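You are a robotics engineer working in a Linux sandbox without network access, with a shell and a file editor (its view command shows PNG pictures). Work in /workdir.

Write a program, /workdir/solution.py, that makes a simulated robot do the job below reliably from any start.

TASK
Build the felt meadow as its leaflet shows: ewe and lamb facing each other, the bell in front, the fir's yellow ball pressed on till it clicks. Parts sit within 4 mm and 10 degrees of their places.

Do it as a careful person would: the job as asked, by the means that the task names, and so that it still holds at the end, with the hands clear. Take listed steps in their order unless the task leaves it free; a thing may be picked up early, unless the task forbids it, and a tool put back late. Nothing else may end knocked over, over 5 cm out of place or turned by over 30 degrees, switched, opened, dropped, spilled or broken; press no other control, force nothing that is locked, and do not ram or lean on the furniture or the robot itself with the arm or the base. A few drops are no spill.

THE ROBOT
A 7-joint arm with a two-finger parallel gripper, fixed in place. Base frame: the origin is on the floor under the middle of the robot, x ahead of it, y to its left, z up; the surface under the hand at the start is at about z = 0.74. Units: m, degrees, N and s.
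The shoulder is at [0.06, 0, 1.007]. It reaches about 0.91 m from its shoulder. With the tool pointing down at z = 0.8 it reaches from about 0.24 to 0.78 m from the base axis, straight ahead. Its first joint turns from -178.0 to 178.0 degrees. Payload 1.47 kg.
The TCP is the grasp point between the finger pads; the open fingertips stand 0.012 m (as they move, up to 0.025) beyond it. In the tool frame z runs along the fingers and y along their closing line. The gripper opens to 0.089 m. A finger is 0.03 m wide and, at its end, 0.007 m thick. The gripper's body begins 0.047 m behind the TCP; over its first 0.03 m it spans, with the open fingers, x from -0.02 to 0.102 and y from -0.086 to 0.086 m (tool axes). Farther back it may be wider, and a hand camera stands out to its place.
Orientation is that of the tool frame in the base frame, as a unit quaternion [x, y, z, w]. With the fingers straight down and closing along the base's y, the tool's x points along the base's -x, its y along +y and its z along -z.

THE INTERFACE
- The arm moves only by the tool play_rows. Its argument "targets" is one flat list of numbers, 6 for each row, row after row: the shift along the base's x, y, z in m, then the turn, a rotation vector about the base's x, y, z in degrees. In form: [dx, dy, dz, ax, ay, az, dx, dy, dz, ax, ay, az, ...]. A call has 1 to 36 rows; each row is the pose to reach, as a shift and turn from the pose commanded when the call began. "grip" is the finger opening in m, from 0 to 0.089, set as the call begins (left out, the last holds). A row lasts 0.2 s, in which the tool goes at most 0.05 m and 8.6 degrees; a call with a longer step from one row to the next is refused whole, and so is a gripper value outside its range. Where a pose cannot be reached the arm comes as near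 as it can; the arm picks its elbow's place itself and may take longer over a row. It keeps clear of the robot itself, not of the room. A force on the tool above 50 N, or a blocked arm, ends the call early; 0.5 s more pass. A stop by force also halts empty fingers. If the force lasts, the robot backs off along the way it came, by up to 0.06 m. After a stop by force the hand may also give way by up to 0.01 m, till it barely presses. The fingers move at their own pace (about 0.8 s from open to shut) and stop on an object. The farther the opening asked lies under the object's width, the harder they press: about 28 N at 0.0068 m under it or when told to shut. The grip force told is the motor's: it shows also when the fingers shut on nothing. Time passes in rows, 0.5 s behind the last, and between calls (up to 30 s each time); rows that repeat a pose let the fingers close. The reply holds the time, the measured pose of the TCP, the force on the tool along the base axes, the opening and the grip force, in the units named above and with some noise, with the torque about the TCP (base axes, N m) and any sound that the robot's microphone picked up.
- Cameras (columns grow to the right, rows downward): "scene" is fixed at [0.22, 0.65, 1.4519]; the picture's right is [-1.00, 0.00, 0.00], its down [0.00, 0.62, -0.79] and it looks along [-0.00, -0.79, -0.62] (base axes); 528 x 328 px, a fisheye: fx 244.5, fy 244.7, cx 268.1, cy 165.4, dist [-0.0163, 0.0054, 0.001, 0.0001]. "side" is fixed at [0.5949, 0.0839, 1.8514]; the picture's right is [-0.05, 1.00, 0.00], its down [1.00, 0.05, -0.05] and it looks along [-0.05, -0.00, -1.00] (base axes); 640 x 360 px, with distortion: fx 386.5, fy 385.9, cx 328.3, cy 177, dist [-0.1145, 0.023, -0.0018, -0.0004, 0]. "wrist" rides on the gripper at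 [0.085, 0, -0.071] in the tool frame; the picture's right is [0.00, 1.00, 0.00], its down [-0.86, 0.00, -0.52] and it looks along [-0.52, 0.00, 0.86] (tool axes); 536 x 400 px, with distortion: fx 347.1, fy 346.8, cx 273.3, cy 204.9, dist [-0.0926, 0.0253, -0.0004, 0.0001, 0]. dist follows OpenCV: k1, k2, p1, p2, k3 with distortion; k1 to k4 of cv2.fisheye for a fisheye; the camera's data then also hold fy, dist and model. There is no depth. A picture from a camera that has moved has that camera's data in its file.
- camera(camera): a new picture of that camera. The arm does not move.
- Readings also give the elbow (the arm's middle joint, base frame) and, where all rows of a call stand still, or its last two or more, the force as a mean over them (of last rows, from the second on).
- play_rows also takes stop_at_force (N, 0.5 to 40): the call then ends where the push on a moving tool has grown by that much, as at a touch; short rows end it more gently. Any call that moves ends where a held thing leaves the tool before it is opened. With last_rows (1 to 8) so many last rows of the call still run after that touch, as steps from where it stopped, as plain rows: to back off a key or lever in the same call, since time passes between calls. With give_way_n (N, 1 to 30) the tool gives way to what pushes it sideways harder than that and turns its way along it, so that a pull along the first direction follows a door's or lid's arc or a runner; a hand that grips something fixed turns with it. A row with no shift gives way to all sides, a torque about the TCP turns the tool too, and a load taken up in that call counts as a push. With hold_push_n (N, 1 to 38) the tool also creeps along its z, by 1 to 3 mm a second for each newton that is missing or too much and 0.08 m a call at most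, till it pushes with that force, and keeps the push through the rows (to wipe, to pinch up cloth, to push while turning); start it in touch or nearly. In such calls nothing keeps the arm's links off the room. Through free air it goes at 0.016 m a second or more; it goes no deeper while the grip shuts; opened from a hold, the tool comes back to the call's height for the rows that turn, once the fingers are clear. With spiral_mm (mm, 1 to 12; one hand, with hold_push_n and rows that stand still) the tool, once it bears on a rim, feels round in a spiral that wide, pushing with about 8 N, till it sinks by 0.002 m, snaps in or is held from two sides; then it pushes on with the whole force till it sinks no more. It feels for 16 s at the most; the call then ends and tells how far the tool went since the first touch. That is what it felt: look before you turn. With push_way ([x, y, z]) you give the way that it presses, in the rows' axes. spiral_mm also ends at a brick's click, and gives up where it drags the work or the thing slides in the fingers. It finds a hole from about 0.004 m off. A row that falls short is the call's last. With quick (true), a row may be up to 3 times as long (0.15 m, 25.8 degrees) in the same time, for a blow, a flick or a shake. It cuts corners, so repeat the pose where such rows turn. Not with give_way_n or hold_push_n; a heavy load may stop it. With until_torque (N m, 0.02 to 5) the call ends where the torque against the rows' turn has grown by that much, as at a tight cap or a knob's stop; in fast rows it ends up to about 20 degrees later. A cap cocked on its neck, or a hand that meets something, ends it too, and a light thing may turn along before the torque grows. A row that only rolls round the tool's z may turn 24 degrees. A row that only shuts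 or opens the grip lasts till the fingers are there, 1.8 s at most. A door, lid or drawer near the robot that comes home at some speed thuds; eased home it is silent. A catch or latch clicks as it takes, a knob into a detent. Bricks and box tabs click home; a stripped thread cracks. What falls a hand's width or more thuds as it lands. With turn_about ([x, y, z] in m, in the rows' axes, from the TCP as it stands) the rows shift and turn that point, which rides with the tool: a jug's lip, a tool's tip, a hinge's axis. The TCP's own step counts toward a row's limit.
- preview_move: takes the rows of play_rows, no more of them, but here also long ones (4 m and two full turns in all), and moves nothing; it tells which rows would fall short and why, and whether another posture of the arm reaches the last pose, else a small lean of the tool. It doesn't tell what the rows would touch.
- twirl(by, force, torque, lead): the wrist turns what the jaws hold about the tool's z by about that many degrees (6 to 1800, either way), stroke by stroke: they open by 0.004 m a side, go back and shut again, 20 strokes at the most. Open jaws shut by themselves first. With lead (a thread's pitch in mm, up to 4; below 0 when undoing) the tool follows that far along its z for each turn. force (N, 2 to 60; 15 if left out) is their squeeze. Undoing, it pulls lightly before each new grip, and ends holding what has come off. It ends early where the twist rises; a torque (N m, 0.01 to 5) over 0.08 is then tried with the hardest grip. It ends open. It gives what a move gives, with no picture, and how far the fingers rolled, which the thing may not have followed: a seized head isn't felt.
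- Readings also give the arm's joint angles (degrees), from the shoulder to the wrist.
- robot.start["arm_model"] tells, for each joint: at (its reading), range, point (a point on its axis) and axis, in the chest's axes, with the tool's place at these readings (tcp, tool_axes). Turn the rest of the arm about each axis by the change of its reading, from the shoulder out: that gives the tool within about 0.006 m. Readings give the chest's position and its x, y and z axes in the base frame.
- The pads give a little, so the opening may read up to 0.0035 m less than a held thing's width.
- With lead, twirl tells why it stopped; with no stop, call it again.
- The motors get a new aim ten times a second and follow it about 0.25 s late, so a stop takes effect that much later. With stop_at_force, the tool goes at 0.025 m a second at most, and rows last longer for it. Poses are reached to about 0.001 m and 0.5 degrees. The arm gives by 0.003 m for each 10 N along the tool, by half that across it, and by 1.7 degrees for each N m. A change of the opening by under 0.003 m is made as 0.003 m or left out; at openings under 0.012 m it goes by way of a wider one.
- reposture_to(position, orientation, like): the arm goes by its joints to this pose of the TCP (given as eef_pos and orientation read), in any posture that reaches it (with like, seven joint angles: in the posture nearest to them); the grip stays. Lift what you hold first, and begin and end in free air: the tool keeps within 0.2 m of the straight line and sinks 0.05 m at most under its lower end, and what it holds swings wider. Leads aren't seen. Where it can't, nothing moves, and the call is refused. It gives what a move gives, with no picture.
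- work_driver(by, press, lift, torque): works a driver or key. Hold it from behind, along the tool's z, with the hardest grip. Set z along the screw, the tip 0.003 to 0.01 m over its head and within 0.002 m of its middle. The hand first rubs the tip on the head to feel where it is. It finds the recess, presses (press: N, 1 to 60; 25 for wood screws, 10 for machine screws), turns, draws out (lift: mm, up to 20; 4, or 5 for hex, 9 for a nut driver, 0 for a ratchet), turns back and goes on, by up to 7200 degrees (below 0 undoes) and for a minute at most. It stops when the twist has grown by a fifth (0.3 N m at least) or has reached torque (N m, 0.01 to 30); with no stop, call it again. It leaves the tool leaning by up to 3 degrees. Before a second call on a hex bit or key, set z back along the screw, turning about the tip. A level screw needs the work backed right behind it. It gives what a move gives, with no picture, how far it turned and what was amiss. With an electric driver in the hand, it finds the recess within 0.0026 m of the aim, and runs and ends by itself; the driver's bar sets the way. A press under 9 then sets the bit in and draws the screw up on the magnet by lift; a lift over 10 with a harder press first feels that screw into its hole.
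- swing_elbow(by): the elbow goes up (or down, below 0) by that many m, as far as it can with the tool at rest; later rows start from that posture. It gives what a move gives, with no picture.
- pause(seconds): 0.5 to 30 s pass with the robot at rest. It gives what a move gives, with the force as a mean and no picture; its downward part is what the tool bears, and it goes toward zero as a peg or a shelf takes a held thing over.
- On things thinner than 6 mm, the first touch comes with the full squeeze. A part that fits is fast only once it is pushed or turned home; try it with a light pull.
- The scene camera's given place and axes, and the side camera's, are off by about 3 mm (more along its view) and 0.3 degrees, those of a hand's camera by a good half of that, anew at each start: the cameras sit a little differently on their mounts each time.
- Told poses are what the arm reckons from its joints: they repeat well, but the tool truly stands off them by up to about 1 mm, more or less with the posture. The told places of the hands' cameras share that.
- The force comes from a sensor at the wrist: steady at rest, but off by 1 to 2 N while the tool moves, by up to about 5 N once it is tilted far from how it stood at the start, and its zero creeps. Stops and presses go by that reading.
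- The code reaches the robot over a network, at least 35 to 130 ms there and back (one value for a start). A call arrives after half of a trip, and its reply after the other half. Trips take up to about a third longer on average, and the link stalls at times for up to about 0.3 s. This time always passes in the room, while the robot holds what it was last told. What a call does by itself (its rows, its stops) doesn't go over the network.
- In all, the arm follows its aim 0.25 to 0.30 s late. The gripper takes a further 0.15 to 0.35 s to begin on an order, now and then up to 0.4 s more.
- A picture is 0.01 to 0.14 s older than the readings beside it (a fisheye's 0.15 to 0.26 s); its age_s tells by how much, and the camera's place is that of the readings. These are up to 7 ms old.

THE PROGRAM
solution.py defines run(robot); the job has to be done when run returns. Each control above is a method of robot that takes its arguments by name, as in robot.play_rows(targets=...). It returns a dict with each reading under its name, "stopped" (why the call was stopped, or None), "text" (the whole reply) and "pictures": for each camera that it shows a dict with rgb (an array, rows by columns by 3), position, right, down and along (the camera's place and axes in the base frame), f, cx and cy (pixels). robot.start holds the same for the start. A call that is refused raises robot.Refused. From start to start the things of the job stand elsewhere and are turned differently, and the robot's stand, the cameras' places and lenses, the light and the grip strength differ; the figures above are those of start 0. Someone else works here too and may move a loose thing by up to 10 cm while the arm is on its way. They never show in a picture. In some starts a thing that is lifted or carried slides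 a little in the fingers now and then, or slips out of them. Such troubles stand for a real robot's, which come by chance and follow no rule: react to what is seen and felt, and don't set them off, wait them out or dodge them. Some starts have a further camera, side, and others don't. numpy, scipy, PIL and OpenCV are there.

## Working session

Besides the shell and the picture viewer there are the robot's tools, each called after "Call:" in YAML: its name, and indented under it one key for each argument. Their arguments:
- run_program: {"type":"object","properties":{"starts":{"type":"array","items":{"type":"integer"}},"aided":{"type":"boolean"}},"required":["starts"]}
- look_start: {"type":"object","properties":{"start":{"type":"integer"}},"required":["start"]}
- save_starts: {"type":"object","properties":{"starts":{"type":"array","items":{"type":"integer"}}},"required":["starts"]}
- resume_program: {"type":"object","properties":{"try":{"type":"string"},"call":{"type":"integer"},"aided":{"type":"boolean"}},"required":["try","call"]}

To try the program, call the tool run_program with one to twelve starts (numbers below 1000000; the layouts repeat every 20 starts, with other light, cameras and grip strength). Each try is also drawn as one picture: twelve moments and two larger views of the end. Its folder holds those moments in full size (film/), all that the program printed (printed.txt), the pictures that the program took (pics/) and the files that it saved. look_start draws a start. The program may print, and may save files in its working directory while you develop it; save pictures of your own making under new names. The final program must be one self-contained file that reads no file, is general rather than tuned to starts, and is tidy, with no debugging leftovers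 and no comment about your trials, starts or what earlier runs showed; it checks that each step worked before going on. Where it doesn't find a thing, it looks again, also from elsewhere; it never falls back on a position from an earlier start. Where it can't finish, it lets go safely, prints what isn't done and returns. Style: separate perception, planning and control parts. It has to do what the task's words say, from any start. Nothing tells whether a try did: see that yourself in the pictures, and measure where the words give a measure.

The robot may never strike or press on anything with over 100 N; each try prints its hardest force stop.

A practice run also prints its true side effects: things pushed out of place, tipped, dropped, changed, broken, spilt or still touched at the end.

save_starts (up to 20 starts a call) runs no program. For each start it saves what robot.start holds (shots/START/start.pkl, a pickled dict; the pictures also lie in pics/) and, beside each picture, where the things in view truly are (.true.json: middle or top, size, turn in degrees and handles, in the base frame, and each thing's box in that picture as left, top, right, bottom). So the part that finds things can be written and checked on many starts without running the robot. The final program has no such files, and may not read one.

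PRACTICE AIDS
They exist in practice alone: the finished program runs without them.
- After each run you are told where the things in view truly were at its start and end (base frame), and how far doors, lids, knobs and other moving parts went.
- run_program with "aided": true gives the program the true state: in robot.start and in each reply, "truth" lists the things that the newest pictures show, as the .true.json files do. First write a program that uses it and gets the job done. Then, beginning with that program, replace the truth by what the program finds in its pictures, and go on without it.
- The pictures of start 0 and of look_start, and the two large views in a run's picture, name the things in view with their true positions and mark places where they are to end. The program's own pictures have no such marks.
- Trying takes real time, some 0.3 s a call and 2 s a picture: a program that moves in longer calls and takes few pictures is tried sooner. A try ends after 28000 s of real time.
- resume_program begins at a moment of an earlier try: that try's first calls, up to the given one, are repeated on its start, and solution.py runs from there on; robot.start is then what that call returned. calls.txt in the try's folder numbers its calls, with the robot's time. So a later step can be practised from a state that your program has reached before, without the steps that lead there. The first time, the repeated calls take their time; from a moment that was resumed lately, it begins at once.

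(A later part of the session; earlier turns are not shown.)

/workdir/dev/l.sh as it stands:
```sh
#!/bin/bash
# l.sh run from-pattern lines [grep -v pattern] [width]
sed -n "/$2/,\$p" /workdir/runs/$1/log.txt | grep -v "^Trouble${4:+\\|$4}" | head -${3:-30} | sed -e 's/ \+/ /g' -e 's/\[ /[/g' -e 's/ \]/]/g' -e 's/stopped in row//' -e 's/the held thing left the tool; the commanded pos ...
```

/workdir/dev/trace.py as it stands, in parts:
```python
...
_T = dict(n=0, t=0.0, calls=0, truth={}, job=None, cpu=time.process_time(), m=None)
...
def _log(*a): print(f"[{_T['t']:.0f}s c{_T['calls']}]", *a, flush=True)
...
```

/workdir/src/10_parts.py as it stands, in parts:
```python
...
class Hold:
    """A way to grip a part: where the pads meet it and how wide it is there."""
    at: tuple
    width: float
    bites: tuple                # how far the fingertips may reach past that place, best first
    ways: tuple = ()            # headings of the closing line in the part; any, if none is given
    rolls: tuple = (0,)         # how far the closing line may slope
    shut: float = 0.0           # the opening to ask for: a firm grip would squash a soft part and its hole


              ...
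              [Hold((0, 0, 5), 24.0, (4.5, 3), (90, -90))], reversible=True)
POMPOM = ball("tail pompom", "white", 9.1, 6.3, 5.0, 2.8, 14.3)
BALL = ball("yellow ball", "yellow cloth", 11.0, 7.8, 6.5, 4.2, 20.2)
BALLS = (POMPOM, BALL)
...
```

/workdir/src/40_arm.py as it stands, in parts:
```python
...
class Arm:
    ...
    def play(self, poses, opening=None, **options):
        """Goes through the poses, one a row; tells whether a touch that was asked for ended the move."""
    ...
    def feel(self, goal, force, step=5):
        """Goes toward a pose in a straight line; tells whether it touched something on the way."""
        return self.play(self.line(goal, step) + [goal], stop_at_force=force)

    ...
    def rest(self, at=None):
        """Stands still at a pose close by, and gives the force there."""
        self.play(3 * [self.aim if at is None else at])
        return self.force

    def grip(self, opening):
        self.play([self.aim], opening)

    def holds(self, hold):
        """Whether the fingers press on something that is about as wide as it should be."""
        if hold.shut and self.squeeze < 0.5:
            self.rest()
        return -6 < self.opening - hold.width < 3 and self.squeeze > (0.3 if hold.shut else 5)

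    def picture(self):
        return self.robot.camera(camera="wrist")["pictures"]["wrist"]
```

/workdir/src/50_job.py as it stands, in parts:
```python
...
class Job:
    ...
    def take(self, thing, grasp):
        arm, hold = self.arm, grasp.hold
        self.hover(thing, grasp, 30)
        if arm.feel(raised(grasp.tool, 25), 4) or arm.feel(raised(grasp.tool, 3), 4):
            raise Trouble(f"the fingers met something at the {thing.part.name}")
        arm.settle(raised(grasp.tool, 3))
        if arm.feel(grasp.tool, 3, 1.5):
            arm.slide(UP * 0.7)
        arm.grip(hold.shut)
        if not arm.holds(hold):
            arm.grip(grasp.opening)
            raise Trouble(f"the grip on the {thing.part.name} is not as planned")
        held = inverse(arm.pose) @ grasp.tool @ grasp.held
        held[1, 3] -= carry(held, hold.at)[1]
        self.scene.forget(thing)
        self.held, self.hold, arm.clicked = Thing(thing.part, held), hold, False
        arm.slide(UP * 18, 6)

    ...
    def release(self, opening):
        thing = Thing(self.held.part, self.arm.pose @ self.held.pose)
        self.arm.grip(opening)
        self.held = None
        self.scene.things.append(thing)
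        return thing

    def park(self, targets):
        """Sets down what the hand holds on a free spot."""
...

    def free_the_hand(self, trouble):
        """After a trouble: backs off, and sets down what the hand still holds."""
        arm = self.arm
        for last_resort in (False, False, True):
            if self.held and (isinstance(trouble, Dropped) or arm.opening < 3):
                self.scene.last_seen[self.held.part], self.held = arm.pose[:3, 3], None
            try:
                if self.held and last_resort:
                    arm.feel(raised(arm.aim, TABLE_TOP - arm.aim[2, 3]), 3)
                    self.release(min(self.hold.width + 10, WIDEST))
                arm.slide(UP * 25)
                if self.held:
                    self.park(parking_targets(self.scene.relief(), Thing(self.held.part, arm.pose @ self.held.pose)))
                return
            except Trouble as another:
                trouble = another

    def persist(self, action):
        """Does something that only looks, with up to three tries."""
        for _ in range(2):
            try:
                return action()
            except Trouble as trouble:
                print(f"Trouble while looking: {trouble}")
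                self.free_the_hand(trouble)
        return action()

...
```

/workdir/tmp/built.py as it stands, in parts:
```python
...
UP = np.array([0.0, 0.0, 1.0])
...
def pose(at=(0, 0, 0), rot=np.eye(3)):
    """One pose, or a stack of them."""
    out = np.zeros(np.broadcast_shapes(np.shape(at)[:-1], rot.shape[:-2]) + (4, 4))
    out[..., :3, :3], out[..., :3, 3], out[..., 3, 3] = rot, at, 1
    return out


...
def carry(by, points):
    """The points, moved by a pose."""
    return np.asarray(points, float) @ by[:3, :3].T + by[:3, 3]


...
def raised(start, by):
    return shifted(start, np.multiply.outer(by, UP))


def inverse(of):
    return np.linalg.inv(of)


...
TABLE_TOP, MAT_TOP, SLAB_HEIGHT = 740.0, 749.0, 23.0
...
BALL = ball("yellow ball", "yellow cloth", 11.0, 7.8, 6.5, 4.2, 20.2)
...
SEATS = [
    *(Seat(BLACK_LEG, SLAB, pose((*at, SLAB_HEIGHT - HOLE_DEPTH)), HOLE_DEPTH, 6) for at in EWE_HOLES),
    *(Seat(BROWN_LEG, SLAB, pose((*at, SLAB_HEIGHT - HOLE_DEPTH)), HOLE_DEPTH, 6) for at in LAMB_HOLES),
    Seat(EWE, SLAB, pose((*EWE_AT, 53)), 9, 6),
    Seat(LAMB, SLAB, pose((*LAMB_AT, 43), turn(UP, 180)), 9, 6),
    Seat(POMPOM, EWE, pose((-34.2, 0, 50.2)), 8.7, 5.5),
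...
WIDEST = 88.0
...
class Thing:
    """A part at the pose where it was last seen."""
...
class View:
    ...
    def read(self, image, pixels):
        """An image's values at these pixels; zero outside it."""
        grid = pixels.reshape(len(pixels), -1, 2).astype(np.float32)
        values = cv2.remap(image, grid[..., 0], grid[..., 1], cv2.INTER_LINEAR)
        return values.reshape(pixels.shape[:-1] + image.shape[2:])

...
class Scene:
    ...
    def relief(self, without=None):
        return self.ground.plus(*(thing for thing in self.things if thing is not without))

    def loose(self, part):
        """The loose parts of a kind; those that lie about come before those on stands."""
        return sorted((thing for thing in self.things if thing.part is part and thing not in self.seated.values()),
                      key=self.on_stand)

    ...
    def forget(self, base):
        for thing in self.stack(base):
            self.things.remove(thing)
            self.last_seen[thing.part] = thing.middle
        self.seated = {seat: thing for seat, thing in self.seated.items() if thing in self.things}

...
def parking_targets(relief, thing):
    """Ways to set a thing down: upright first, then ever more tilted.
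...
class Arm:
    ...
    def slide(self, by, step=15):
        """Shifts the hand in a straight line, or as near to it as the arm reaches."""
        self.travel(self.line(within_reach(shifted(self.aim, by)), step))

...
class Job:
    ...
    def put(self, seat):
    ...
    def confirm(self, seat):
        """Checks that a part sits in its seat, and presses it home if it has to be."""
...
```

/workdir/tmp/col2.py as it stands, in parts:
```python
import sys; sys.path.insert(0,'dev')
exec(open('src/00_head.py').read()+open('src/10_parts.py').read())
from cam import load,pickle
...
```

```bash
cd /workdir && cat src/30_plan.py
```

```text
# ---------------------------------------------------------------------------------------------
# Planning: grasps, views and paths that the arm reaches and that keep the hand off everything.
# ---------------------------------------------------------------------------------------------

SHOULDER = np.array([60.0, 0.0, 1007.0])
FINGERS_DOWN = np.diag([-1.0, 1.0, -1.0])
LONGEST_STRETCH = 644.0
FINGER_GAPS = (8.0, 5.0, 3.5)   # room between an open finger and a part, best first
ROW_SHIFT, ROW_TURN = 45.0, 7.5


def hand_turn(yaw, lean=0.0, roll=0.0):
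    """The tool's orientation: the camera looks toward yaw, and more level the greater the lean."""
    angles = np.stack(np.broadcast_arrays(yaw, np.negative(lean), roll), -1)
    return Rotation.from_euler("ZYX", angles, degrees=True).as_matrix() @ FINGERS_DOWN


def hand_angles(tools):
    """About the angle of the last joint, and the hand's lean and roll."""
    rot = tools[..., :3, :3] @ FINGERS_DOWN
    return (wrap(heading(tools[..., :3, 3] - SHOULDER) + 180 - heading(rot[..., 0])),
            np.degrees(np.arcsin(np.clip(rot[..., 2, 0], -1, 1))),
            np.degrees(np.arctan2(rot[..., 2, 1], rot[..., 2, 2])))


def flange(tools):
    """Where the hand joins the arm, seen from the shoulder."""
    return tools[..., :3, 3] - 247 * tools[..., :3, 2] - SHOULDER


def stretch(tools):
    """How far the arm's wrist has to be from its shoulder."""
    along, end = tools[..., :3, 2], flange(tools)
    outward = unit(end - along * (end * along).sum(-1, keepdims=True))
    return np.linalg.norm(end - 76 * outward, axis=-1)


def strain(tools):
    """How awkward these poses are for the arm; infinite where it cannot take them."""
    wrist, lean, roll = hand_angles(tools)
    length = stretch(tools)
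    cost = (lean / 20) ** 2 + (roll / 12) ** 2 + (wrist / 110) ** 4 + np.maximum(length - 620, 0) / 8
    clear = np.linalg.norm(flange(tools)[..., :2], axis=-1) > 200
    able = clear & (length < LONGEST_STRETCH) & (abs(wrist) < 135) & (abs(lean) < 61) & (abs(roll) < 31)
    return np.where(able, cost, np.inf)


def within_reach(tool):
    """The pose, drawn in toward the robot as far as the arm needs."""
    inward = unit((SHOULDER - tool[:3, 3]) * (1, 1, 0))
    tools = shifted(tool, np.outer(np.arange(0, 150, 3), inward))
    return tools[(stretch(tools) < LONGEST_STRETCH).argmax()]


def skin(corners, step):
    """Points all over the surface of a convex shape."""
    points = []
    for a, b, c in corners[ConvexHull(corners).simplices]:
        count = int(np.linalg.norm([b - a, c - a, c - b], axis=1).max() / step * 1.5) + 1
        i, j = np.nonzero(np.add.outer(range(count + 1), range(count + 1)) <= count)
        points.append(a + (np.outer(i, b - a) + np.outer(j, c - a)) / count)
    points = np.vstack(points)
    return np.vstack([corners, points[np.unique((points / step).round(), axis=0, return_index=True)[1]]])


@lru_cache(maxsize=None)
def hand_points(opening):
    """Points on the fingers' ends, and points on the rest of the hand."""
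    shapes = fingers(opening)
    ends = [skin(corners, 4.5) for corners in shapes[::3]]
    rest = [skin(corners, 13) for corners in shapes[1::3] + shapes[2::3] + HAND[:-2]]
    return np.float32(np.vstack(ends)), np.float32(np.vstack(rest + [skin(corners, 26) for corners in HAND[-2:]]))


class Relief:
    """The heights of the things on the bench, on a grid in the board's frame."""
    CELL = 1.5
    CORNER = np.array([-660.0, -480.0])
    SHAPE = (860, 600)

    def __init__(self, board, ground=None):
        self.board, self.back = board, inverse(board.pose)
        self.heights = np.full(self.SHAPE, TABLE_TOP, np.float32) if ground is None else ground.copy()

    def cells(self, points):
        flat = (points @ np.float32(self.back[:2, :3].T) + np.float32(self.back[:2, 3] - self.CORNER)) / self.CELL + 0.5
        return tuple(np.moveaxis(np.clip(flat, 0, np.subtract(self.SHAPE, 1)).astype(np.int32), -1, 0))

    def grid(self):
        """The places of the rows and of the columns in the board's frame."""
        return [corner + self.CELL * index for corner, index in zip(self.CORNER, np.ogrid[:self.SHAPE[0], :self.SHAPE[1]])]

    def height(self, points):
        return self.heights[self.cells(points)]

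    def on_table(self, point):
        x, y, _ = carry(self.back, point)
        return -500 < x < 425 and -190 < y < 205

    def plus(self, *things):
        out = Relief(self.board, self.heights)
        for thing, piece in ((thing, piece) for thing in things for piece in thing.part.pieces if piece.faces is None):
            rows, columns = (np.arange(i.min(), i.max() + 1) for i in self.cells(carry(thing.pose, piece.corners)))
            cells = np.stack(np.meshgrid(rows, columns, indexing="ij"), -1).reshape(-1, 2)
            above = np.c_[cells * self.CELL + self.CORNER, np.full(len(cells), 500)]
            into = inverse(thing.pose) @ self.board.pose
            drops = piece.entry(carry(into, above), -into[:3, 2])
            index = tuple(cells.T)
            out.heights[index] = np.maximum(out.heights[index], self.board.pose[2, 3] + 500 - drops)
        return out


class Space:
    """Where the hand may be. A pose that clears the relief can be reached straight from above."""

    def __init__(self, relief):
        self.relief = relief
        heights = np.maximum(relief.heights, furniture(*relief.grid()), dtype=np.float32)
        self.tight, self.roomy, self.wide = (
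            cv2.dilate(heights, cv2.getStructuringElement(cv2.MORPH_ELLIPSE, (size, size))) for size in (3, 7, 11))

    def _above(self, tools, points, *maps):
        points = np.float32(points) @ np.float32(np.swapaxes(tools[:, :3, :3], 1, 2)) + np.float32(tools[:, None, :3, 3])
        cells = self.relief.cells(points)
        return [(points[..., 2] - heights[cells]).min(1) for heights in maps]

    def room(self, tools, opening):
        """How much lower the hand could go at each pose, and whether its fingers come close to something."""
        ends, rest = hand_points(round(opening))
        tight, roomy = self._above(tools, ends, self.tight, self.roomy)
        return np.minimum(tight - 0.7, self._above(tools, rest, self.wide)[0] - 3), roomy < np.minimum(tight - 2, 0)

    def headroom(self, tools, opening, load=np.zeros((0, 3))):
        """How far the hand and its load are above everything near them, and how far above the board."""
        ends, rest = hand_points(round(opening))
        points = np.vstack([ends[::3], rest, load])
        return self._above(tools, points, self.wide, np.broadcast_to(MAT_TOP, self.wide.shape))

    def hides(self, tools, targets):
        """Whether something stands between the camera and each target."""
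        eyes = tools[:, :3, :3] @ CAMERA_AT + tools[:, :3, 3]
        points = targets + (eyes - targets) * np.linspace(0.15, 0.9, 30)[:, None, None]
        return (points[..., 2] < self.relief.height(points)).any(0)


def view_pose(target, yaw, dip, distance):
    rot = hand_turn(yaw, CAMERA_DIP - dip)
    along = rot @ [-np.cos(np.radians(CAMERA_DIP)), 0, np.sin(np.radians(CAMERA_DIP))]
    return pose(target - along * np.asarray(distance)[..., None] - rot @ CAMERA_AT, rot)


def plan_view(space, target, yaws, dip, distance, load):
    """The tool's pose for a look at a target, as near as may be to one of these yaws."""
    yaw, dips, scale = np.array(list(product(yaws[0] + np.arange(0, 360, 12), dip + np.arange(-8, 41, 8), (1, 1.2, 1.5, 2)))).T
    tools = view_pose(target, yaw, dips, distance * scale)
    aside = abs(wrap(np.subtract.outer(yaw, yaws))).min(1)
    costs = 0.2 * strain(raised(tools, 15)) + (aside / 30) ** 2 + ((dips - dip) / 14) ** 2 + 4 * (scale - 1)
    costs += 6 * space.hides(tools, target)
    for chosen in np.array_split(np.argsort(costs), 12):
        near, low = space.headroom(tools[chosen], WIDEST, load)
        free = chosen[(near > 20) & (low > 75) & np.isfinite(costs[chosen])]
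        if len(free):
            return tools[free[0]]
    raise Trouble("there is no place to look from")


def state_of(tool):
    """A pose as (x, y, z, wrist, lean, roll); paths run straight in these."""
    return np.r_[tool[:3, 3], hand_angles(tool)]


def tools_at(states):
    yaws = heading(states[:, :3] - SHOULDER) + 180 - states[:, 3]
    return pose(states[:, :3], hand_turn(yaws, states[:, 4], states[:, 5]))


def paced(states, step):
    """Tool poses, a row apart, along a line of states that lie close together."""
    turns = np.linalg.norm(swing(tools_at(states[:-1]), tools_at(states[1:])), axis=1)
    shifts = np.linalg.norm(np.diff(states[:, :3], axis=0), axis=1)
    effort = np.cumsum(np.r_[0, np.maximum(shifts / step, turns / ROW_TURN)])
    marks = np.linspace(0, effort[-1], int(effort[-1]) + 2)[1:]
    return list(tools_at(np.column_stack([np.interp(marks, effort, column) for column in states.T])))


def straight(start, goal, step):
    return paced(np.linspace(start, goal, 30), step)


def arch(heights):
    """The lowest line over these heights that never sags."""
    index = np.arange(len(heights))
    top = np.sort(ConvexHull(np.c_[np.r_[index, 0, index[-1]], np.r_[heights, 0, 0]]).vertices)[:-2]
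    return np.interp(index, top, heights[top])


def flight(space, start, goal, opening, load):
    """Rows that rise, cross over everything and come down; None if the arm cannot go that way."""
    length = np.linalg.norm((goal - start)[:2])
    share = np.linspace(0, 1, int(max(length / 8, abs(goal - start)[3:].max() / 3)) + 3)
    states = start + np.outer(share, goal - start)
    tools = tools_at(states)
    near, low = space.headroom(tools, opening, load)
    underway = np.minimum(share, 1 - share) * length > 60
    lift = arch(states[:, 2] + np.max([0 * near, 15 - near, np.where(underway, 80 - low, 0)], axis=0)) - states[:, 2]
    if stretch(raised(tools, lift)).max() > LONGEST_STRETCH + 5:
        return None
    states[:, 2] += lift
    rows = paced(states, ROW_SHIFT)
    if lift[0] > 2:
        rise = straight(start, states[0], 30)
        rows = rise + rise[-1:] + rows
    if lift[-1] > 2:
        rows += rows[-1:] + straight(states[-1], goal, 25)
    return rows


def home_pose(board):
    """A pose high over the near side of the board, clear of everything."""
    bearing = heading(board.pose[:3, 3] - SHOULDER)
    return pose(SHOULDER * (1, 1, 0) + turn(UP, bearing) @ (410, 0, 1050), hand_turn(bearing + 180))


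def plan_route(space, start, goal, opening, load):
    """Rows to the goal: straight over, or else by way of the open middle of the board, turning there."""
    end = state_of(goal)
    ways = [[start, end]]
    for x in (0, 200):
        hub = carry(space.relief.board.pose, (x, -110, 190))
        ways.append([start, np.r_[hub, start[3:]], np.r_[hub, end[3:]], end])
    for way in ways:
        legs = [flight(space, a, b, opening, load) for a, b in zip(way, way[1:])]
        if None not in legs:
            return sum(legs, [])[:-1] + [goal]
    raise Trouble("there is no free way")


@dataclass(eq=False)
class Grasp:
    hold: Hold
    tool: np.ndarray
    opening: float
    held: np.ndarray            # the part's pose in the tool frame


@dataclass(eq=False)
class Placing:
    goal: np.ndarray            # the part's pose
    opening: float
    short: float                # how far above its goal the part has to be let go


@dataclass(eq=False)
class Target:
    """The poses in which a part may end, how far above them it first touches, and from where it may drop."""
    goals: np.ndarray
    depth: float
    slack: float


def twins(part):
    """The turns of a part that leave it as it was."""
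    spins = pose(rot=turn(UP, np.arange(0, 360, 15 if part.round else 360)))
    flipped = pose((0, 0, part.height), turn([1.0, 0, 0], 180)) @ spins
    return np.vstack([spins, flipped]) if part.reversible else spins


def grips(part):
    """Each way to hold a part: its hold, the tool's pose in the part's frame, and its cost."""
    for rank, hold in enumerate(part.holds):
        for way, roll, lean in product(hold.ways or (90,), hold.rolls, np.arange(-180, 180, 7.5)):
            rot = hand_turn(way - 90, 0, roll) @ turn([0, 1.0, 0], -lean)
            for slide, (shallow, bite) in product((0, 4, -4, 8, -8, 11.5, -11.5), enumerate(hold.bites)):
                at = hold.at + rot @ (slide, 0, bite - fingertip(hold.width))
                yield hold, pose(at, rot), 5 * rank + shallow + (slide / 8) ** 2 + abs(roll) / 2


def clearances(shut_space, open_space, tools, width, slack=0.0, depth=1.0):
    """For each pose: the cost of the best opening, that opening, and how far short the hand has to stop."""
    shut, cramped = shut_space.room(tools, width)
    options = []
    for rank, spare in enumerate(FINGER_GAPS):
        opening = min(width + 2 * spare, WIDEST)
        room, close = open_space.room(tools, opening)
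        short = np.maximum(-np.minimum(room, shut), 0)
        cost = 0.7 * rank + 1.5 * (close | cramped) + 4 * short / depth
        options.append([np.where(short <= slack, cost, np.inf), np.full(len(tools), opening), short])
    options = np.array(options)
    return options[options[:, 0].argmin(0), :, np.arange(len(tools))].T


def reach_costs(tools, rise):
    return np.maximum(strain(tools), strain(raised(tools, rise)))


def place_costs(space, tools, width, target, goals):
    costs, openings, shorts = clearances(space, space, tools, width, target.slack, target.depth)
    return costs + 2 * space.hides(raised(tools, target.depth + 40), goals[:, :3, 3] + UP * (target.depth + 3)), openings, shorts


def plan_grasp(space, thing, target, wrist, variety=0):
    """The best grasp of a thing that also lets the hand put it on the target, or None.
    After a failure, variety makes other grasps come first."""
    holds, local, own = zip(*grips(thing.part))
    local = np.array(local)[:, None]
    starts, beside = thing.pose @ twins(thing.part), Space(space.relief.plus(thing))
    rng = np.random.default_rng(variety)
    picks, places = starts @ local, target.goals @ local
    pick_strain = reach_costs(picks, 25) + abs(hand_angles(picks)[0] - wrist) / 150 + rng.random(len(starts)) * variety
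    place_strain = reach_costs(places, target.depth + 15)
    own = own + rng.random(len(own)) * variety
    bounds = own + pick_strain.min(1) + place_strain.min(1)
    best, least = None, np.inf
    for k in np.argsort(bounds):
        if bounds[k] >= least:
            break
        a, b = (np.flatnonzero(costs[k] - costs[k].min() < least - bounds[k]) for costs in (pick_strain, place_strain))
        taking, openings, _ = clearances(space, beside, picks[k, a], holds[k].width)
        if taking.min() + bounds[k] >= least:
            continue
        putting = place_costs(space, places[k, b], holds[k].width, target, target.goals[b])[0]
        turning = abs(np.subtract.outer(hand_angles(picks[k, a])[0], hand_angles(places[k, b])[0])) / 200
        totals = own[k] + np.add.outer(taking + pick_strain[k, a], putting + place_strain[k, b]) + turning
        if totals.min() < least:
            least, i = totals.min(), totals.min(1).argmin()
            best = Grasp(holds[k], picks[k, a[i]], openings[i], inverse(local[k, 0]))
    return best


def plan_placing(space, held, width, target, wrist, stickiness=200):
    """The best way to put what the hand holds on the target, or None."""
    tools = target.goals @ inverse(held)
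    costs, openings, shorts = place_costs(space, tools, width, target, target.goals)
    costs = costs + reach_costs(tools, target.depth + 15) + abs(hand_angles(tools)[0] - wrist) / stickiness
    best = costs.argmin()
    return Placing(target.goals[best], openings[best], shorts[best]) if np.isfinite(costs[best]) else None


def seat_target(seat, base):
    return Target(base.pose @ seat.at @ twins(seat.part), seat.depth, seat.depth - seat.enough)


def freest_spot(relief, thing):
    """A place on the board with room for a thing, in easy reach and not far from where it is."""
    x, y = relief.grid()
    free = cv2.distanceTransform(np.uint8(abs(relief.heights - MAT_TOP) < 1), cv2.DIST_L2, 5) * relief.CELL
    spots = carry(relief.board.pose, np.stack(np.broadcast_arrays(x, y, MAT_TOP - TABLE_TOP), -1)[::4, ::4])
    merit = (np.minimum(free[::4, ::4], thing.part.radius + 35) - np.linalg.norm(spots - thing.middle, axis=-1) / 60
             - np.maximum(np.linalg.norm((spots - SHOULDER)[..., :2], axis=-1) - 600, 0) / 4)
    return spots.reshape(-1, 3)[merit.argmax()]


def parking_targets(relief, thing):
    """Ways to set a thing down: upright first, then ever more tilted.
    A ball that would roll away is laid on a hole of the empty rack."""
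    free, cradle = freest_spot(relief, thing), carry(relief.board.pose, CRADLE)
    for tilt in (0, 15, 30, 60, 90, 120, 150, 180):
        spot = cradle if thing.part in BALLS and tilt > 30 else free
        tips = turn([[1.0, 0, 0], [-1, 0, 0], [0, 1, 0], [0, -1, 0]][:4 if tilt else 1], tilt)
        rots = (turn(UP, np.arange(0, 360, 15))[:, None] @ tips).reshape(-1, 3, 3)
        at = spot - rots @ thing.part.middle
        at[:, 2] = spot[2] - (rots[:, 2] @ thing.part.corners.T).min(1)
        yield Target(pose(at, rots), 6.0, 6.0)


def sighting(tool, load, point):
    """The tool's pose drawn aside till the camera sees a point past the fingers and their load."""
    def bearing(points):
        return np.degrees(np.arctan2(CAMERA_AT[0] - points[..., 0], points[..., 2] - CAMERA_AT[2]))

    edge = bearing(np.vstack([load, box((PAD,), (0,), (-10, 25))])).min()
    for back in range(0, 80, 5):
        aside = shifted(tool, -back * unit(tool[:3, 0] * (1, 1, 0)))
        if bearing(carry(inverse(aside), point)) < edge - 5:
            break
    return aside
```

```bash
cd /workdir && python - <<'E'
import re
p='src/40_arm.py'; s=open(p).read()
s=s.replace('''    def holds(self, hold):
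        """Whether the fingers press on something that is about as wide as it should be."""
        if hold.shut and self.squeeze < 0.5:
            self.rest()
        return''','''    def pinch(self, opening):
        """Closes lightly and waits, since the fingers may overshoot and open again before they come to rest."""
        still, widths = self.aim, []
        for _ in range(10):
            with suppress(Dropped):
                self.play(3 * [still], None if widths else opening)
            widths.append(self.opening)
            if len(widths) > 2 and np.ptp(widths[-3:]) < 0.35 and self.opening > opening - 0.9:
                break
        self.aim = still

    def holds(self, hold):
        """Whether the fingers press on something that is about as wide as it should be."""
        return''')
open(p,'w').write(s)
p='src/50_job.py'; s=open(p).read()
s=s.replace('''        arm.grip(hold.shut)
        if not arm.holds''','''        (arm.pinch if hold.shut else arm.grip)(hold.shut)
        if not arm.holds''')
open(p,'w').write(s)
p='src/10_parts.py'; s=open(p).read()
s=s.replace("6.5, 4.2, 20.2)","6.5, 4.2, 19.4)")
open(p,'w').write(s)
E
ls tmp/*.py | head -50; ls -t tmp | head -20; cat tmp/h1.py
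```

```text
tmp/b1.py
tmp/b10.py
tmp/b11.py
tmp/b2.py
tmp/b3.py
tmp/b4.py
tmp/b5.py
tmp/b6.py
tmp/b7.py
tmp/b8.py
tmp/b9.py
tmp/ba.py
tmp/ba2.py
tmp/ba9.py
tmp/built.py
tmp/c1.py
tmp/col.py
tmp/col2.py
tmp/d1.py
tmp/d2.py
tmp/e.py
tmp/e1.py
tmp/e2.py
tmp/e3.py
tmp/e4.py
tmp/e5.py
tmp/edit1.py
tmp/env.py
tmp/env2.py
tmp/f1.py
tmp/f2.py
tmp/f3.py
tmp/f4.py
tmp/f5.py
tmp/f6.py
tmp/final.py
tmp/g.py
tmp/h1.py
tmp/h2.py
tmp/lf.py
tmp/m.py
tmp/mont.py
tmp/ortho.py
tmp/p1.py
tmp/p2.py
tmp/p3.py
tmp/p4.py
tmp/p5.py
tmp/p6.py
tmp/pm.py
a.png
balls.pkl
built.py
h2.py
h1.py
e.py
s6.py
src_before_031
e5.py
e4.py
e3.py
e2.py
e1.py
s5.py
s4.py
lf.py
p6.py
p5.py
b11.py
b10.py
exec(open('/workdir/dev/lib.py').read())
import re
from multiprocessing import Pool
jobs=[]
for f in sorted(glob.glob('/workdir/runs/033_*/log.txt'))+sorted(glob.glob('/workdir/runs/023_*/log.txt')):
    L=re.findall(r'v(\d+) update (tail pompom|yellow ball) (\w+) .*tilt(\d+)',open(f).read())
    for a,b,c in zip(L,L[1:],L[2:]):
        if int(a[0])+2==int(c[0]) and a[2]==b[2]=='False' and c[2]=='True': jobs.append((f.split('/')[-2],int(a[0]),a[1],int(c[3])))
def one(j):
    run,n,name,tilt=j; V=[shot(run,n+k) for k in range(3)]; sc=V[-1].scene; part=PARTS[name]; t=sc.loose(part)[0]; others=sc.others(t)
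    ball=refine(stood_up(t),V,others,(5,5,5,0.01,0.01,0.01),(6,4,3,2.5,2)); c=carry(ball.pose,part.holds[0].at)
    return f"{run[-8:]} v{n} {name[:4]} tilt{tilt} ground{sc.ground.height(c):.0f} over upright {c[2]-sc.ground.height(c)-part.holds[0].at[2]:.1f}"
with Pool(4) as p: print('\n'.join(sorted(p.map(one,jobs),key=lambda s:(s.split()[2],s.split()[3]!='tilt0',float(s.split()[-1])))))
```

```bash
cd /workdir && cat tmp/e.py; echo ------; cat tmp/e5.py; echo -----; cat tmp/s6.py
```

```text
seat=SEATS[10]; thing=scene.loose(POMPOM)[0]
scene.update(thing,[job.look()])
grasp,parking=job.choose(thing,seat,0); _log(np.array(hand_angles(grasp.tool)),grasp.tool[:3,3],grasp.opening)
job.hover(thing,grasp,30); _log(arm.pose[:3,3],arm.force,_T['reply']['joint angles'])
for h in (25,3):
    t=arm.feel(raised(grasp.tool,h),4); _log(h,t,arm.pose[:3,3]-grasp.tool[:3,3],arm.force,_T['reply']['wrist_torque'],_T['reply']['stopped']); job.look()
    if t: _log('rest',arm.rest(),_T['reply']['wrist_torque']); break
------
seat=SEATS[19]; thing=scene.loose(BALL)[0]; hold=BALL.holds[0]
Arm.holds=lambda s,h: True
arm.grip(C); held=inverse(arm.pose)@thing.pose; held[1,3]-=carry(held,hold.at)[1]; scene.forget(thing); job.held,job.hold=Thing(BALL,held.copy()),hold
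_log('grip',arm.opening,arm.squeeze); arm.slide(UP*18,6)
for off in OFFS:
    job.sight(seat); job.held.pose=held.copy(); placing=job.placing(seat_target(seat,scene.base(seat)),10)
    axis=scene.base(seat).pose[:3,2]; entry0=shifted(placing.goal@inverse(job.held.pose),axis*seat.depth); entry=shifted(entry0,entry0[:3,:3]@(off[0],off[1],0))
    arm.travel(arm.line(shifted(entry,axis*12),15)); arm.travel(arm.line(shifted(entry,axis*3),4)); arm.settle(shifted(entry,axis*3)); arm.play([arm.aim]*4); idle=arm.force; s=''
    for k in np.arange(0,4.6,0.5): 
        arm.play([shifted(entry,-axis*k)]*2); d=arm.pose[:3,3]-entry0[:3,3]; f=arm.force-idle; s+=f" {-d@axis:.1f}:{f[2]:.1f}"
        if f[2]>0.45: break
    _log('OFF',off,(d@entry[:3,:3])[:2],s,'F',f@entry[:3,:3],f"w{arm.opening:.1f}")
    arm.slide(axis*20,5)
-----
exec(open('/workdir/dev/lib.py').read())
# s6.py RUN part span n...
run,part,span=sys.argv[1],PARTS[sys.argv[2]],float(sys.argv[3]); ims=[]
for n in map(int,sys.argv[4:]):
    v=shot(run,n); T=[v.held] if v.held and v.held.part is part else [t for t in v.scene.things if t.part is part]
    if not T: T=[Thing(part,v.scene.base(next(s for s in SEATS if s.part is part)).pose@next(s for s in SEATS if s.part is part).at)]
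    t=T[0]; m=v.pixels(t.middle[None])[0]; sz=260; sc=sz/(span*347/np.linalg.norm(t.middle-v.at))
    im=cv2.warpAffine(v.rgb,np.array([[-sc,0,sz/2+m[0]*sc],[0,-sc,sz/2+m[1]*sc]]),(sz,sz),flags=cv2.INTER_CUBIC)
    cv2.putText(im,f"v{n} dip{np.degrees(np.arcsin(unit(v.at-t.middle)[2])):.0f} yaw{heading(t.middle-v.at):.0f}",(2,12),0,.45,(255,255,0),1); ims.append(im)
sheet(ims,min(6,len(ims)))
```

```bash
cd /workdir && cat > tmp/e.py <<'E'
seat=SEATS[19]; thing=scene.loose(BALL)[0]; hold=BALL.holds[0]
_p=Arm.play
def pl(self,*a,_p=_p,**k):
    try: return _p(self,*a,**k)
    finally: _T.setdefault('w',[]).append((round(self.opening,1),self.squeeze))
Arm.play=pl
arm.pinch(18.4); _log('pinch',_T['w'],arm.holds(hold)); Arm.play=_p
held=inverse(arm.pose)@thing.pose; held[1,3]-=carry(held,hold.at)[1]; scene.forget(thing); job.held,job.hold=Thing(BALL,held.copy()),hold
arm.slide(UP*18,6); job.put(seat); job.confirm(seat)
E
python dev/resume.py 033_start101 85 tmp/e.py 2000
```

```text
picture call 498
```

Call:
resume_program:
  try: "033_start101"
  call: 504

```text
start 101: the program ran to its end; ended at 896 s after 41 calls; force stops 0; side effects: fm ball is still touched; picture: runs/036_start101/film.png
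truly, at the start (base frame, m): meadow slab middle [0.566, 0.241, 0.761], turned -45.0 degrees; black leg middle [0.346, 0.248, 0.779], turned -45.0 degrees; black leg middle [0.377, 0.217, 0.779], turned -45.0 degrees; black leg middle [0.408, 0.186, 0.779], turned -45.0 degrees; black leg middle [0.439, 0.155, 0.779], turned -45.0 degrees; ewe body middle [0.448, 0.471, 0.785], turned 22.0 degrees; ewe head middle [0.351, 0.511, 0.763], turned -179.0 degrees; bell collar middle [0.4, 0.386, 0.76], turned -35.0 degrees; tail pompom middle [0.324, 0.277, 0.757], turned 149.0 degrees; brown leg middle [0.48, 0.114, 0.774], turned -45.0 degrees; brown leg middle [0.511, 0.083, 0.774], turned -45.0 degrees; brown leg middle [0.542, 0.052, 0.774], turned -45.0 degrees; brown leg middle [0.573, 0.021, 0.774], turned -45.0 degrees; lamb body middle [0.665, -0.127, 0.775], turned -68.0 degrees; lamb head middle [0.235, 0.386, 0.761], turned -44.0 degrees; fir trunk middle [0.672, 0.021, 0.816], turned -45.0 degrees
truly, at the end (base frame, m): meadow slab middle [0.566, 0.241, 0.761], turned -45.0 degrees; black leg middle [0.523, 0.293, 0.785], turned -46.0 degrees; black leg middle [0.542, 0.312, 0.785], turned -14.0 degrees; ewe body middle [0.516, 0.319, 0.838], turned -45.0 degrees; ewe head middle [0.541, 0.294, 0.877], turned -46.0 degrees; bell collar middle [0.538, 0.297, 0.859], turned -45.0 degrees; tail pompom middle [0.492, 0.343, 0.86], turned 144.0 degrees; brown leg middle [0.557, 0.208, 0.78], turned 15.0 degrees; brown leg middle [0.582, 0.183, 0.78], turned -31.0 degrees; lamb body middle [0.564, 0.186, 0.818], turned 135.0 degrees; lamb head middle [0.541, 0.209, 0.844], turned 135.0 degrees; fir trunk middle [0.67, 0.186, 0.822], turned -31.0 degrees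; largest fir tier middle [0.67, 0.186, 0.805], turned -32.0 degrees; large fir tier middle [0.669, 0.187, 0.825], turned -46.0 degrees; small fir tier middle [0.67, 0.187, 0.845], turned 36.0 degrees; smallest fir tier middle [0.67, 0.186, 0.865], turned 58.0 degrees
truly, parts that move: red buttons drawer slides from 0 (shut) to 129 (open) mm: 0 at the start, 0 to 0 on the way, 0 at the end; red beads drawer slides from 0 (shut) to 129 (open) mm: 0 at the start, 0 to 0 on the way, 0 at the end; red thread drawer slides from 0 (shut) to 129 (open) mm: 0 at the start, 0 to 0 on the way, 0 at the end
[896s c41] END cpu 1
```

```bash
cd /workdir && cut -c1-220 runs/036_start101/log.txt
```

```text
[847s c3] pinch [(19.5, 2.6), (19.5, 3.4), (19.5, 3.5)] True
[851s c6]   v1 held d[-0.7  0.   1.1] r[-0.   0.1  0. ] m0.86/0.81/0.61 
[851s c6]   v1 base  d[-0.1  0.5  0. ] r[-0.2 -0.   0. ] m0.19/0.94/0.96
[862s c14]   ease False short0.0 F[0.8, 0.5, 0.6, 1.1, 2.6] lean[0.6 0.5] w19.5
[864s c16]   v2 held d[-0.6 -0.1  0.6] r[-0. -0.  0.] m0.87/0.80/0.65 
[864s c16]   v2 base  d[ 0.5 -0.5  0. ] r[0.2 0.2 0. ] m0.19/0.91/0.98
[880s c28]   ease False short0.0 F[0.6, 0.6, 0.7, 0.8, 0.9, 2.3] lean[1.2 0. ] w19.5
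[881s c30]   v3 held d[-0.5  0.   0.5] r[-0.  -0.1 -0. ] m0.87/0.81/0.72 
[881s c30]   v3 base  d[ 0.2 -0.5  0. ] r[0.2 0.1 0. ] m0.18/0.93/0.97
[896s c41]   ease False short0.0 F[0.6, 0.7, 0.8, 0.8, 1.4] lean[ 1.4 -0.4] w19.5
[896s c41]    raise the yellow ball does not go in ['<module>', 'run', '<module>', 'put']
Traceback (most recent call last):
  File "solution.py", line 2084, in run
    try: _run0(robot)
         ~~~~~^^^^^^^
  File "solution.py", line 2097, in _run0
    exec("seat=SEATS[19]; thing=scene.loose(BALL)[0]; hold=BALL.holds[0]\n_p=Arm.play\ndef pl(self,*a,_p=_p,**k):\n    try: return _p(self,*a,**k)\n    finally: _T.setdefault('w',[]).append((round(self.opening,1),self.sq
                                                                                                                                                                                                                            
  File "<string>", line 9, in <module>
  File "solution.py", line 1847, in put
    raise Trouble(f"the {seat.part.name} does not go in")
<run_path>.Trouble: the yellow ball does not go in
[896s c41] END cpu 1
```

View /workdir/runs/036_start101/film.png

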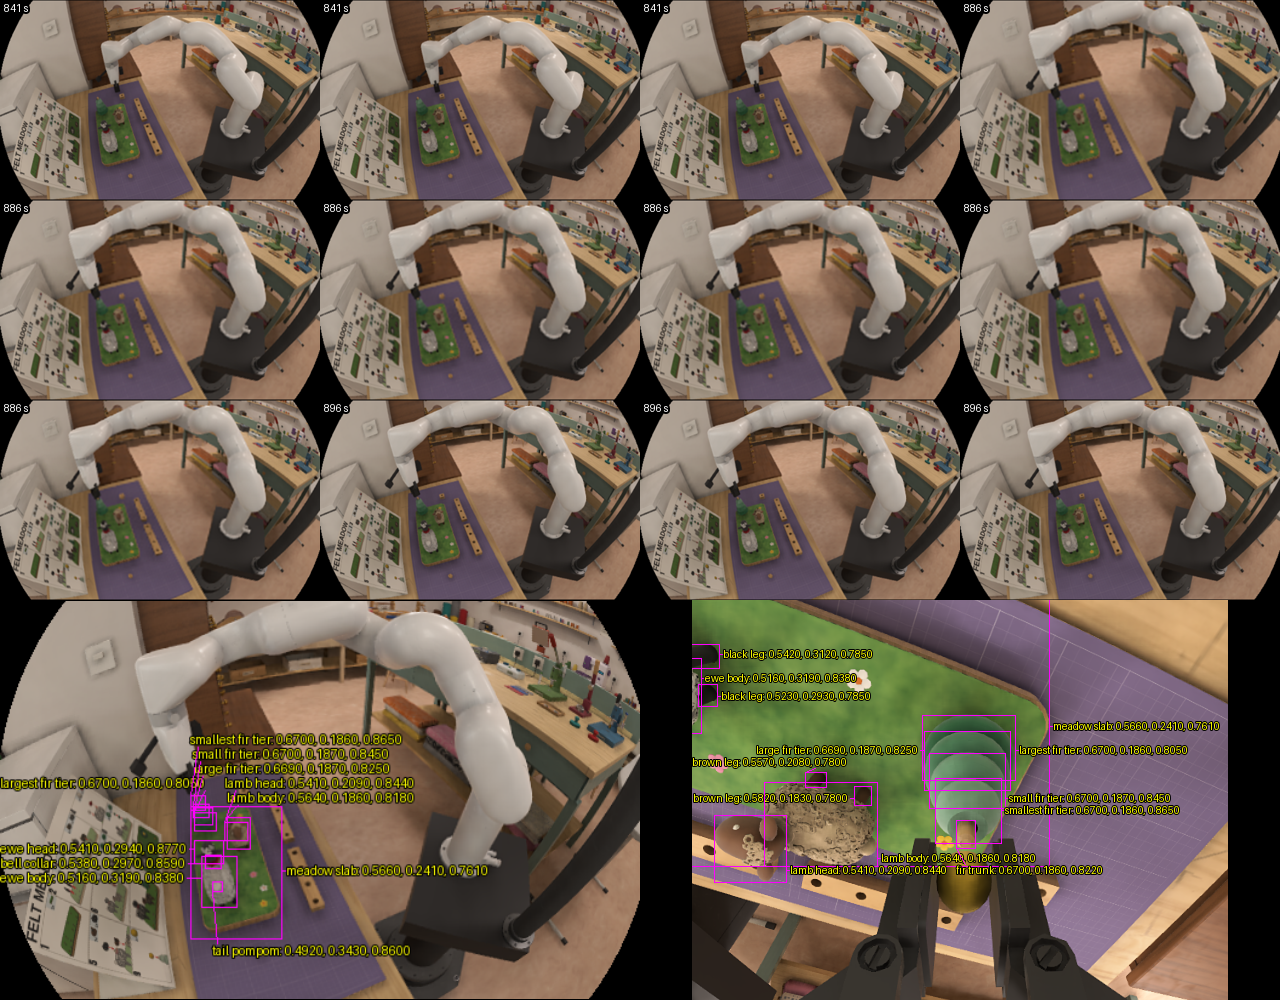

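```bash
cd /workdir && grep -h "TAKE tail pompom" runs/033_*/log.txt | sed 's/.* w/w/' | tr '\n' ';'; echo; for f in runs/033_*/log.txt; do echo -n "${f:14:3}: "; grep -h "TAKE yellow\|ease\|NOHOLD.*22" $f | sed -e 's/.*TAKE.* w/T w/' -e 's/.*NOHOLD/NO/' -e 's/.*ease \(True\|False\).*\(F\[.*\]\) lean.* w/\1 \2 w/' | head -8 | tr '\n' ';'; echo; done
```

```text
w15.2 gf2.0;w15.2 gf2.5;w15.5 gf1.9;w14.8 gf2.3;w14.8 gf1.9;w14.8 gf1.2;w15.2 gf1.6;w14.8 gf2.5;w15.1 gf2.4;w14.8 gf3.2;w15.2 gf2.9;w15.1 gf1.1;w15.0 gf2.7;
100: T w20.3 gf0.1;NO w20.3 gf0.0 for 22.0;T w20.7 gf1.0;True F[1.6, 1.6, 1.7, 1.5, 1.6, 1.6, 1.6] w20.7;
101: 
103: T w20.4 gf0.6;True F[0.7, 0.5, 0.5, 0.6, 0.6, 0.5, 0.6] w20.4;
108: 
110: T w20.4 gf1.0;True F[-0.2, -0.3, -0.3, -0.2, -0.2, -0.2, -0.1] w20.4;
111: T w20.4 gf0.8;True F[0.6, 0.2, 0.4, 0.3, 0.3, 0.4, 0.5] w20.4;
113: T w20.4 gf1.5;T w20.8 gf0.9;NO w20.4 gf0.0 for 22.0;T w20.4 gf1.6;T w20.4 gf0.1;T w20.0 gf0.7;NO w20.0 gf0.3 for 22.0;T w20.8 gf1.4;
116: T w20.8 gf0.9;True F[-0.1, -0.3, -0.2, -0.2, -0.2, -0.1, -0.1] w20.8;
117: NO w20.3 gf0.0 for 22.0;T w20.9 gf1.9;True F[-0.2, 0.1, 0.3, 0.2, 0.0, 0.1, -0.1] w20.9;
118: T w20.7 gf0.6;True F[0.6, 0.5, 0.4, 0.4, 0.5, 0.4, 0.5] w20.7;
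```

```bash
cd /workdir && python - <<'E'
p='src/40_arm.py'; s=open(p).read()
a=s.index('    def pinch('); b=s.index('    def holds(')
s=s[:a]+'''    def ease_shut(self, opening):
        """Closes lightly and waits, since the fingers may overshoot and open again before they come to rest."""
        still, widths = self.aim, []
        for _ in range(10):
            with suppress(Dropped):
                self.play(3 * [still], None if widths else opening)
            widths.append(self.opening)
            if len(widths) > 2 and np.ptp(widths[-3:]) < 0.3 and self.opening > opening - 0.9:
                break
        self.aim = still

    def pinch(self, width):
        """Squeezes a soft part to a width. The fingers make no small steps, so each new try begins from open."""
        wide, ask = self.opening, width - 0.6
        for again in range(4):
            if again:
                self.grip(wide)
            self.ease_shut(ask)
            if abs(self.opening - width) < 0.5:
                break
            ask += 0.7 * np.clip(width - self.opening, -1, 1)

'''+s[b:]
open(p,'w').write(s)
p='src/10_parts.py'; s=open(p).read()
s=s.replace("6.5, 4.2, 19.4)","6.5, 4.2, 20.25)").replace("5.0, 2.8, 14.3)","5.0, 2.8, 15.1)")
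s=s.replace("# the opening to ask for: a firm grip would squash a soft part and its hole","# how far to close on a soft part: a firm grip would squash it and its hole")
open(p,'w').write(s)
E
sed -n 1,30p src/40_arm.py >/dev/null; grep -n "pinch\|hold.shut" src/*.py
```

```text
src/40_arm.py:124:    def pinch(self, width):
src/40_arm.py:137:        return -6 < self.opening - hold.width < 3 and self.squeeze > (0.3 if hold.shut else 5)
src/50_job.py:194:        (arm.pinch if hold.shut else arm.grip)(hold.shut)
```

```bash
cd /workdir && python - <<'E'
p='src/40_arm.py'; s=open(p).read()
s=s.replace('''    def picture(self):''','''    def keeps(self, hold):
        """Whether anything is still between the fingers; a light grip is tightened to tell."""
        with suppress(Dropped):
            self.ease_shut(hold.shut - 4) if hold.shut else self.rest()
        return self.opening > 3 and self.squeeze > 1

    def picture(self):''')
s=s.replace('''            self.ease_shut(hold.shut - 4) if hold.shut else self.rest()
''','''            if hold.shut:
                self.ease_shut(hold.shut - 4)
            self.rest()
''')
open(p,'w').write(s)
p='src/50_job.py'; s=open(p).read()
a=s.index('    def free_the_hand('); b=s.index('    def persist(')
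s=s[:a]+'''    def free_the_hand(self):
        """After a trouble: backs off, and sets down what the hand still holds."""
        arm = self.arm
        for last_resort in (False, False, True):
            with suppress(Trouble):
                if self.held and not arm.keeps(self.hold):
                    self.scene.last_seen[self.held.part], self.held = arm.pose[:3, 3], None
                if self.held and last_resort:
                    arm.feel(raised(arm.aim, TABLE_TOP - arm.aim[2, 3]), 3)
                    self.release(min(self.hold.width + 10, WIDEST))
                arm.slide(UP * 25)
                if self.held:
                    self.park(parking_targets(self.scene.relief(), Thing(self.held.part, arm.pose @ self.held.pose)))
                return

'''+s[b:]
s=s.replace("self.free_the_hand(trouble)","self.free_the_hand()")
open(p,'w').write(s)
E
dev/l.sh 033_start108 "v51 update" 70 "" 150
```

```text
[410s c262] v51 update tail pompom False d[-0.3 -2.3 -0.] tilt0 m1.00/0.90/0.82 
[415s c265] v52 update tail pompom False d[0.6 0.8 2.] tilt0 m1.00/0.89/0.83 m1.00/0.84/0.87 
[423s c268] v53 update tail pompom True d[0.1 -0.1 -0.4] tilt0 m1.00/0.84/0.87 m1.00/0.94/0.95 
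[438s c275] TAKE tail pompom h0 at[-0. 0. 20.2] ang[-39.5 -7.5 0.] w14.8 gf2.3
[443s c277] v54 held d[-0.3 -0.1 -2.6] r[-0. -0. 0.] m0.77/0.08/0.61 
[443s c277] v54 base d[-0.6 -2.1 -0.] r[-0.5 -0.4 0.9] m0.96/0.98/0.89
[500s c311] insert False short2.5 T[6.0] ang[68.9 -7.8 0.] F[-0.3 0.1 -0.2]
[502s c313] v55 held d[0. -0. 0.1] r[0. 0. 0.] m0.77/0.07/0.06 
[502s c313] v55 base d[-0.1 -0.3 0.2] r[-0.1 0. -0.2] m0.97/0.98/0.90
[518s c323] insert True short2.5 T[] ang[69.1 -7.8 0.] F[-0.4 0.3 0.9]
[520s c325] HEARD : thud
[524s c328] v56 seated tail pompom NONE d[0.3 0. -1.1] r[-0. 0.1 -0.] m1.00/0.78/0.33 
[527s c330] v57 seated tail pompom NONE d[0.4 0. -0.8] r[-0. 0.1 0.] m1.00/0.78/0.23 
[534s c332] v58 seated tail pompom NONE d[0.4 -0.1 -1.3] r[0.1 0.2 -0.] m1.00/0.73/0.25 
[534s c332] raise the tail pompom does not sit in its place [run, run, build, fill, step, confirm]
[538s c335] v59 seated tail pompom NONE d[-0.3 0. 1.7] r[0. -0.1 -0.] m1.00/0.35/0.07 
[541s c337] v60 seated tail pompom NONE d[-0.3 0.6 -0.4] r[-0.2 -0.1 0.] m1.00/0.60/0.18 
[545s c339] v61 seated tail pompom NONE d[0. 0.7 0.4] r[-0.3 -0. 0.] m1.00/0.65/0.15 
[559s c345] v64 update tail pompom False d[0.1 -0.4 -0.] tilt135 m1.00/0.93/0.95 
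[566s c347] v65 update tail pompom False d[0.3 -0.1 -0.1] tilt134 m1.00/0.93/0.93 m1.00/0.94/0.82 
[573s c349] v66 update tail pompom True d[0.1 -0.1 -0.] tilt135 m1.00/0.95/0.86 m0.96/0.81/0.75 
[590s c354] raise the fingers met something at the tail pompom [step, take]
[600s c358] v67 update tail pompom False d[-0.2 0.2 0.1] tilt136 m1.00/0.93/0.94 
[607s c360] v68 update tail pompom False d[-0. -0.2 -0.] tilt136 m1.00/0.93/0.94 m1.00/0.93/0.87 
[614s c362] v69 update tail pompom True d[-0. -0. -0.1] tilt138 m1.00/0.93/0.80 m0.85/0.92/0.83 
[626s c367] raise the fingers met something at the tail pompom [step, take]
[634s c371] v70 update tail pompom False d[0.3 0. 0.1] tilt134 m1.00/0.94/0.88 
[641s c373] v71 update tail pompom False d[-0.1 0. -0.] tilt134 m1.00/0.95/0.88 m1.00/0.93/0.94 
[649s c375] v72 update tail pompom True d[0.1 -0. -0.] tilt135 m1.00/0.92/0.94 m0.56/0.90/0.86 
[659s c379] raise the fingers met something at the tail pompom [step, take]
[668s c383] v73 update tail pompom False d[-0.1 -0.2 0.] tilt135 m1.00/0.93/0.93 
[676s c386] v74 update tail pompom False d[-0. -0. -0.] tilt137 m1.00/0.93/0.93 m1.00/0.94/0.98 
[688s c389] v75 update tail pompom True d[0. 0. -0.] tilt137 m1.00/0.94/0.98 m0.68/0.88/0.86 
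[699s c394] raise the fingers met something at the tail pompom [step, take]
[707s c398] v76 update tail pompom False d[-0.2 0.4 0.1] tilt133 m1.00/0.95/0.88 
[714s c401] v77 update tail pompom False d[0.2 -0.3 -0.1] tilt135 m1.00/0.94/0.85 m1.00/0.92/0.82 
[724s c404] v78 update tail pompom True d[-0.1 -0.2 -0.] tilt136 m1.00/0.91/0.81 m1.00/0.94/0.91 
[742s c412] TAKE tail pompom h0 at[8. 0. 23.5] ang[60.4 -13.9 -5.3] w14.8 gf1.9
[750s c416] PARKED
[757s c419] v79 update tail pompom False d[0.9 -0.6 -5.] tilt122 m1.00/0.95/0.90 
[763s c422] v80 update tail pompom False d[0.2 -0.4 -0.1] tilt120 m1.00/0.94/0.86 m1.00/0.96/0.86 
[770s c425] v81 update tail pompom True d[-0. -0.2 -0.1] tilt121 m1.00/0.96/0.90 m1.00/0.95/0.83 
[785s c434] STOP  1: LEFT
[785s c434] raise  1: LEFT
[793s c438] v82 update tail pompom False d[-0.5 0.7 -0.2] tilt137 m1.00/0.96/0.81 
[797s c441] v83 update tail pompom False d[-0.1 -0. 0.] tilt141 m1.00/0.94/0.81 m1.00/0.96/0.90 
[804s c444] v84 update tail pompom True d[-0. -0.3 0.1] tilt132 m1.00/0.96/0.82 m1.00/0.95/0.86 
[817s c451] TAKE tail pompom h0 at[-8. 0. 23.5] ang[0.4 12.3 2.1] w14.8 gf1.2
[825s c455] PARKED
[830s c456] UNWOUND
[834s c459] v85 update tail pompom False d[-0.2 -1.4 -2.1] tilt0 m1.00/1.00/0.90 
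[838s c462] v86 update tail pompom False d[-0.3 0.1 0.] tilt0 m1.00/1.00/0.87 m1.00/0.99/0.90 
[843s c465] v87 update tail pompom True d[0.3 0.7 1.4] tilt0 m1.00/0.99/0.96 m1.00/0.97/0.99 
[854s c472] TAKE tail pompom h0 at[4. 0. 20.2] ang[57.4 -0. -0.] w15.2 gf1.6
[856s c474] v88 held d[-0.4 -0.1 0.2] r[-0. -0. 0.] m0.79/0.26/0.61 
[856s c474] v88 base d[0.4 -0.3 -0.1] r[-0. 0. -0.2] m0.95/0.98/0.91
[868s c481] insert True short1.0 T[6.1, 2.9] ang[69.7 -0.1 -0.5] F[0. 0.3 2.7]
[875s c486] v89 seated tail pompom NONE d[0.1 0.3 -1.] r[-0.1 0.1 -0.] m1.00/0.76/0.32 
[878s c488] v90 seated tail pompom NONE d[0.2 0.3 -0.7] r[-0.1 0.1 -0.] m1.00/0.77/0.22 
[884s c490] v91 seated tail pompom NONE d[0.4 0.5 -0.2] r[-0.2 0.2 -0.] m1.00/0.67/0.17 
[884s c490] raise the tail pompom does not sit in its place [run, run, build, fill, step, confirm]
[888s c493] v92 seated tail pompom NONE d[-0.2 -0.1 1.1] r[0. -0.1 0.] m1.00/0.45/0.08 
[891s c495] v93 seated tail pompom NONE d[-0.5 0.4 -0.1] r[-0.1 -0.2 0.] m1.00/0.62/0.17 
[895s c497] v94 seated tail pompom NONE d[-0.1 0.6 0.6] r[-0.3 -0.1 -0.] m1.00/0.67/0.14 
[912s c503] v97 update tail pompom False d[-0.9 1.1 3.3] tilt0 m1.00/0.96/0.88 
[917s c506] v98 update tail pompom False d[0.9 -1.9 -3.8] tilt0 m1.00/0.97/0.89 m0.99/0.99/0.87 
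[932s c509] v99 update tail pompom True d[0. -0. -0.] tilt0 m0.99/0.99/0.87 m1.00/0.92/0.93 
[940s c511] v100 update tail pompom True d[0.1 -0.1 -0.2] tilt0 m1.00/0.91/0.91 m1.00/0.92/0.90 
[940s c511] raise there is no way to grip the tail pompom [run, run, build, fill, step, approach]
[948s c512] raise the tail pompom could not be put in its place [<module>, run, run, build, fill]
```

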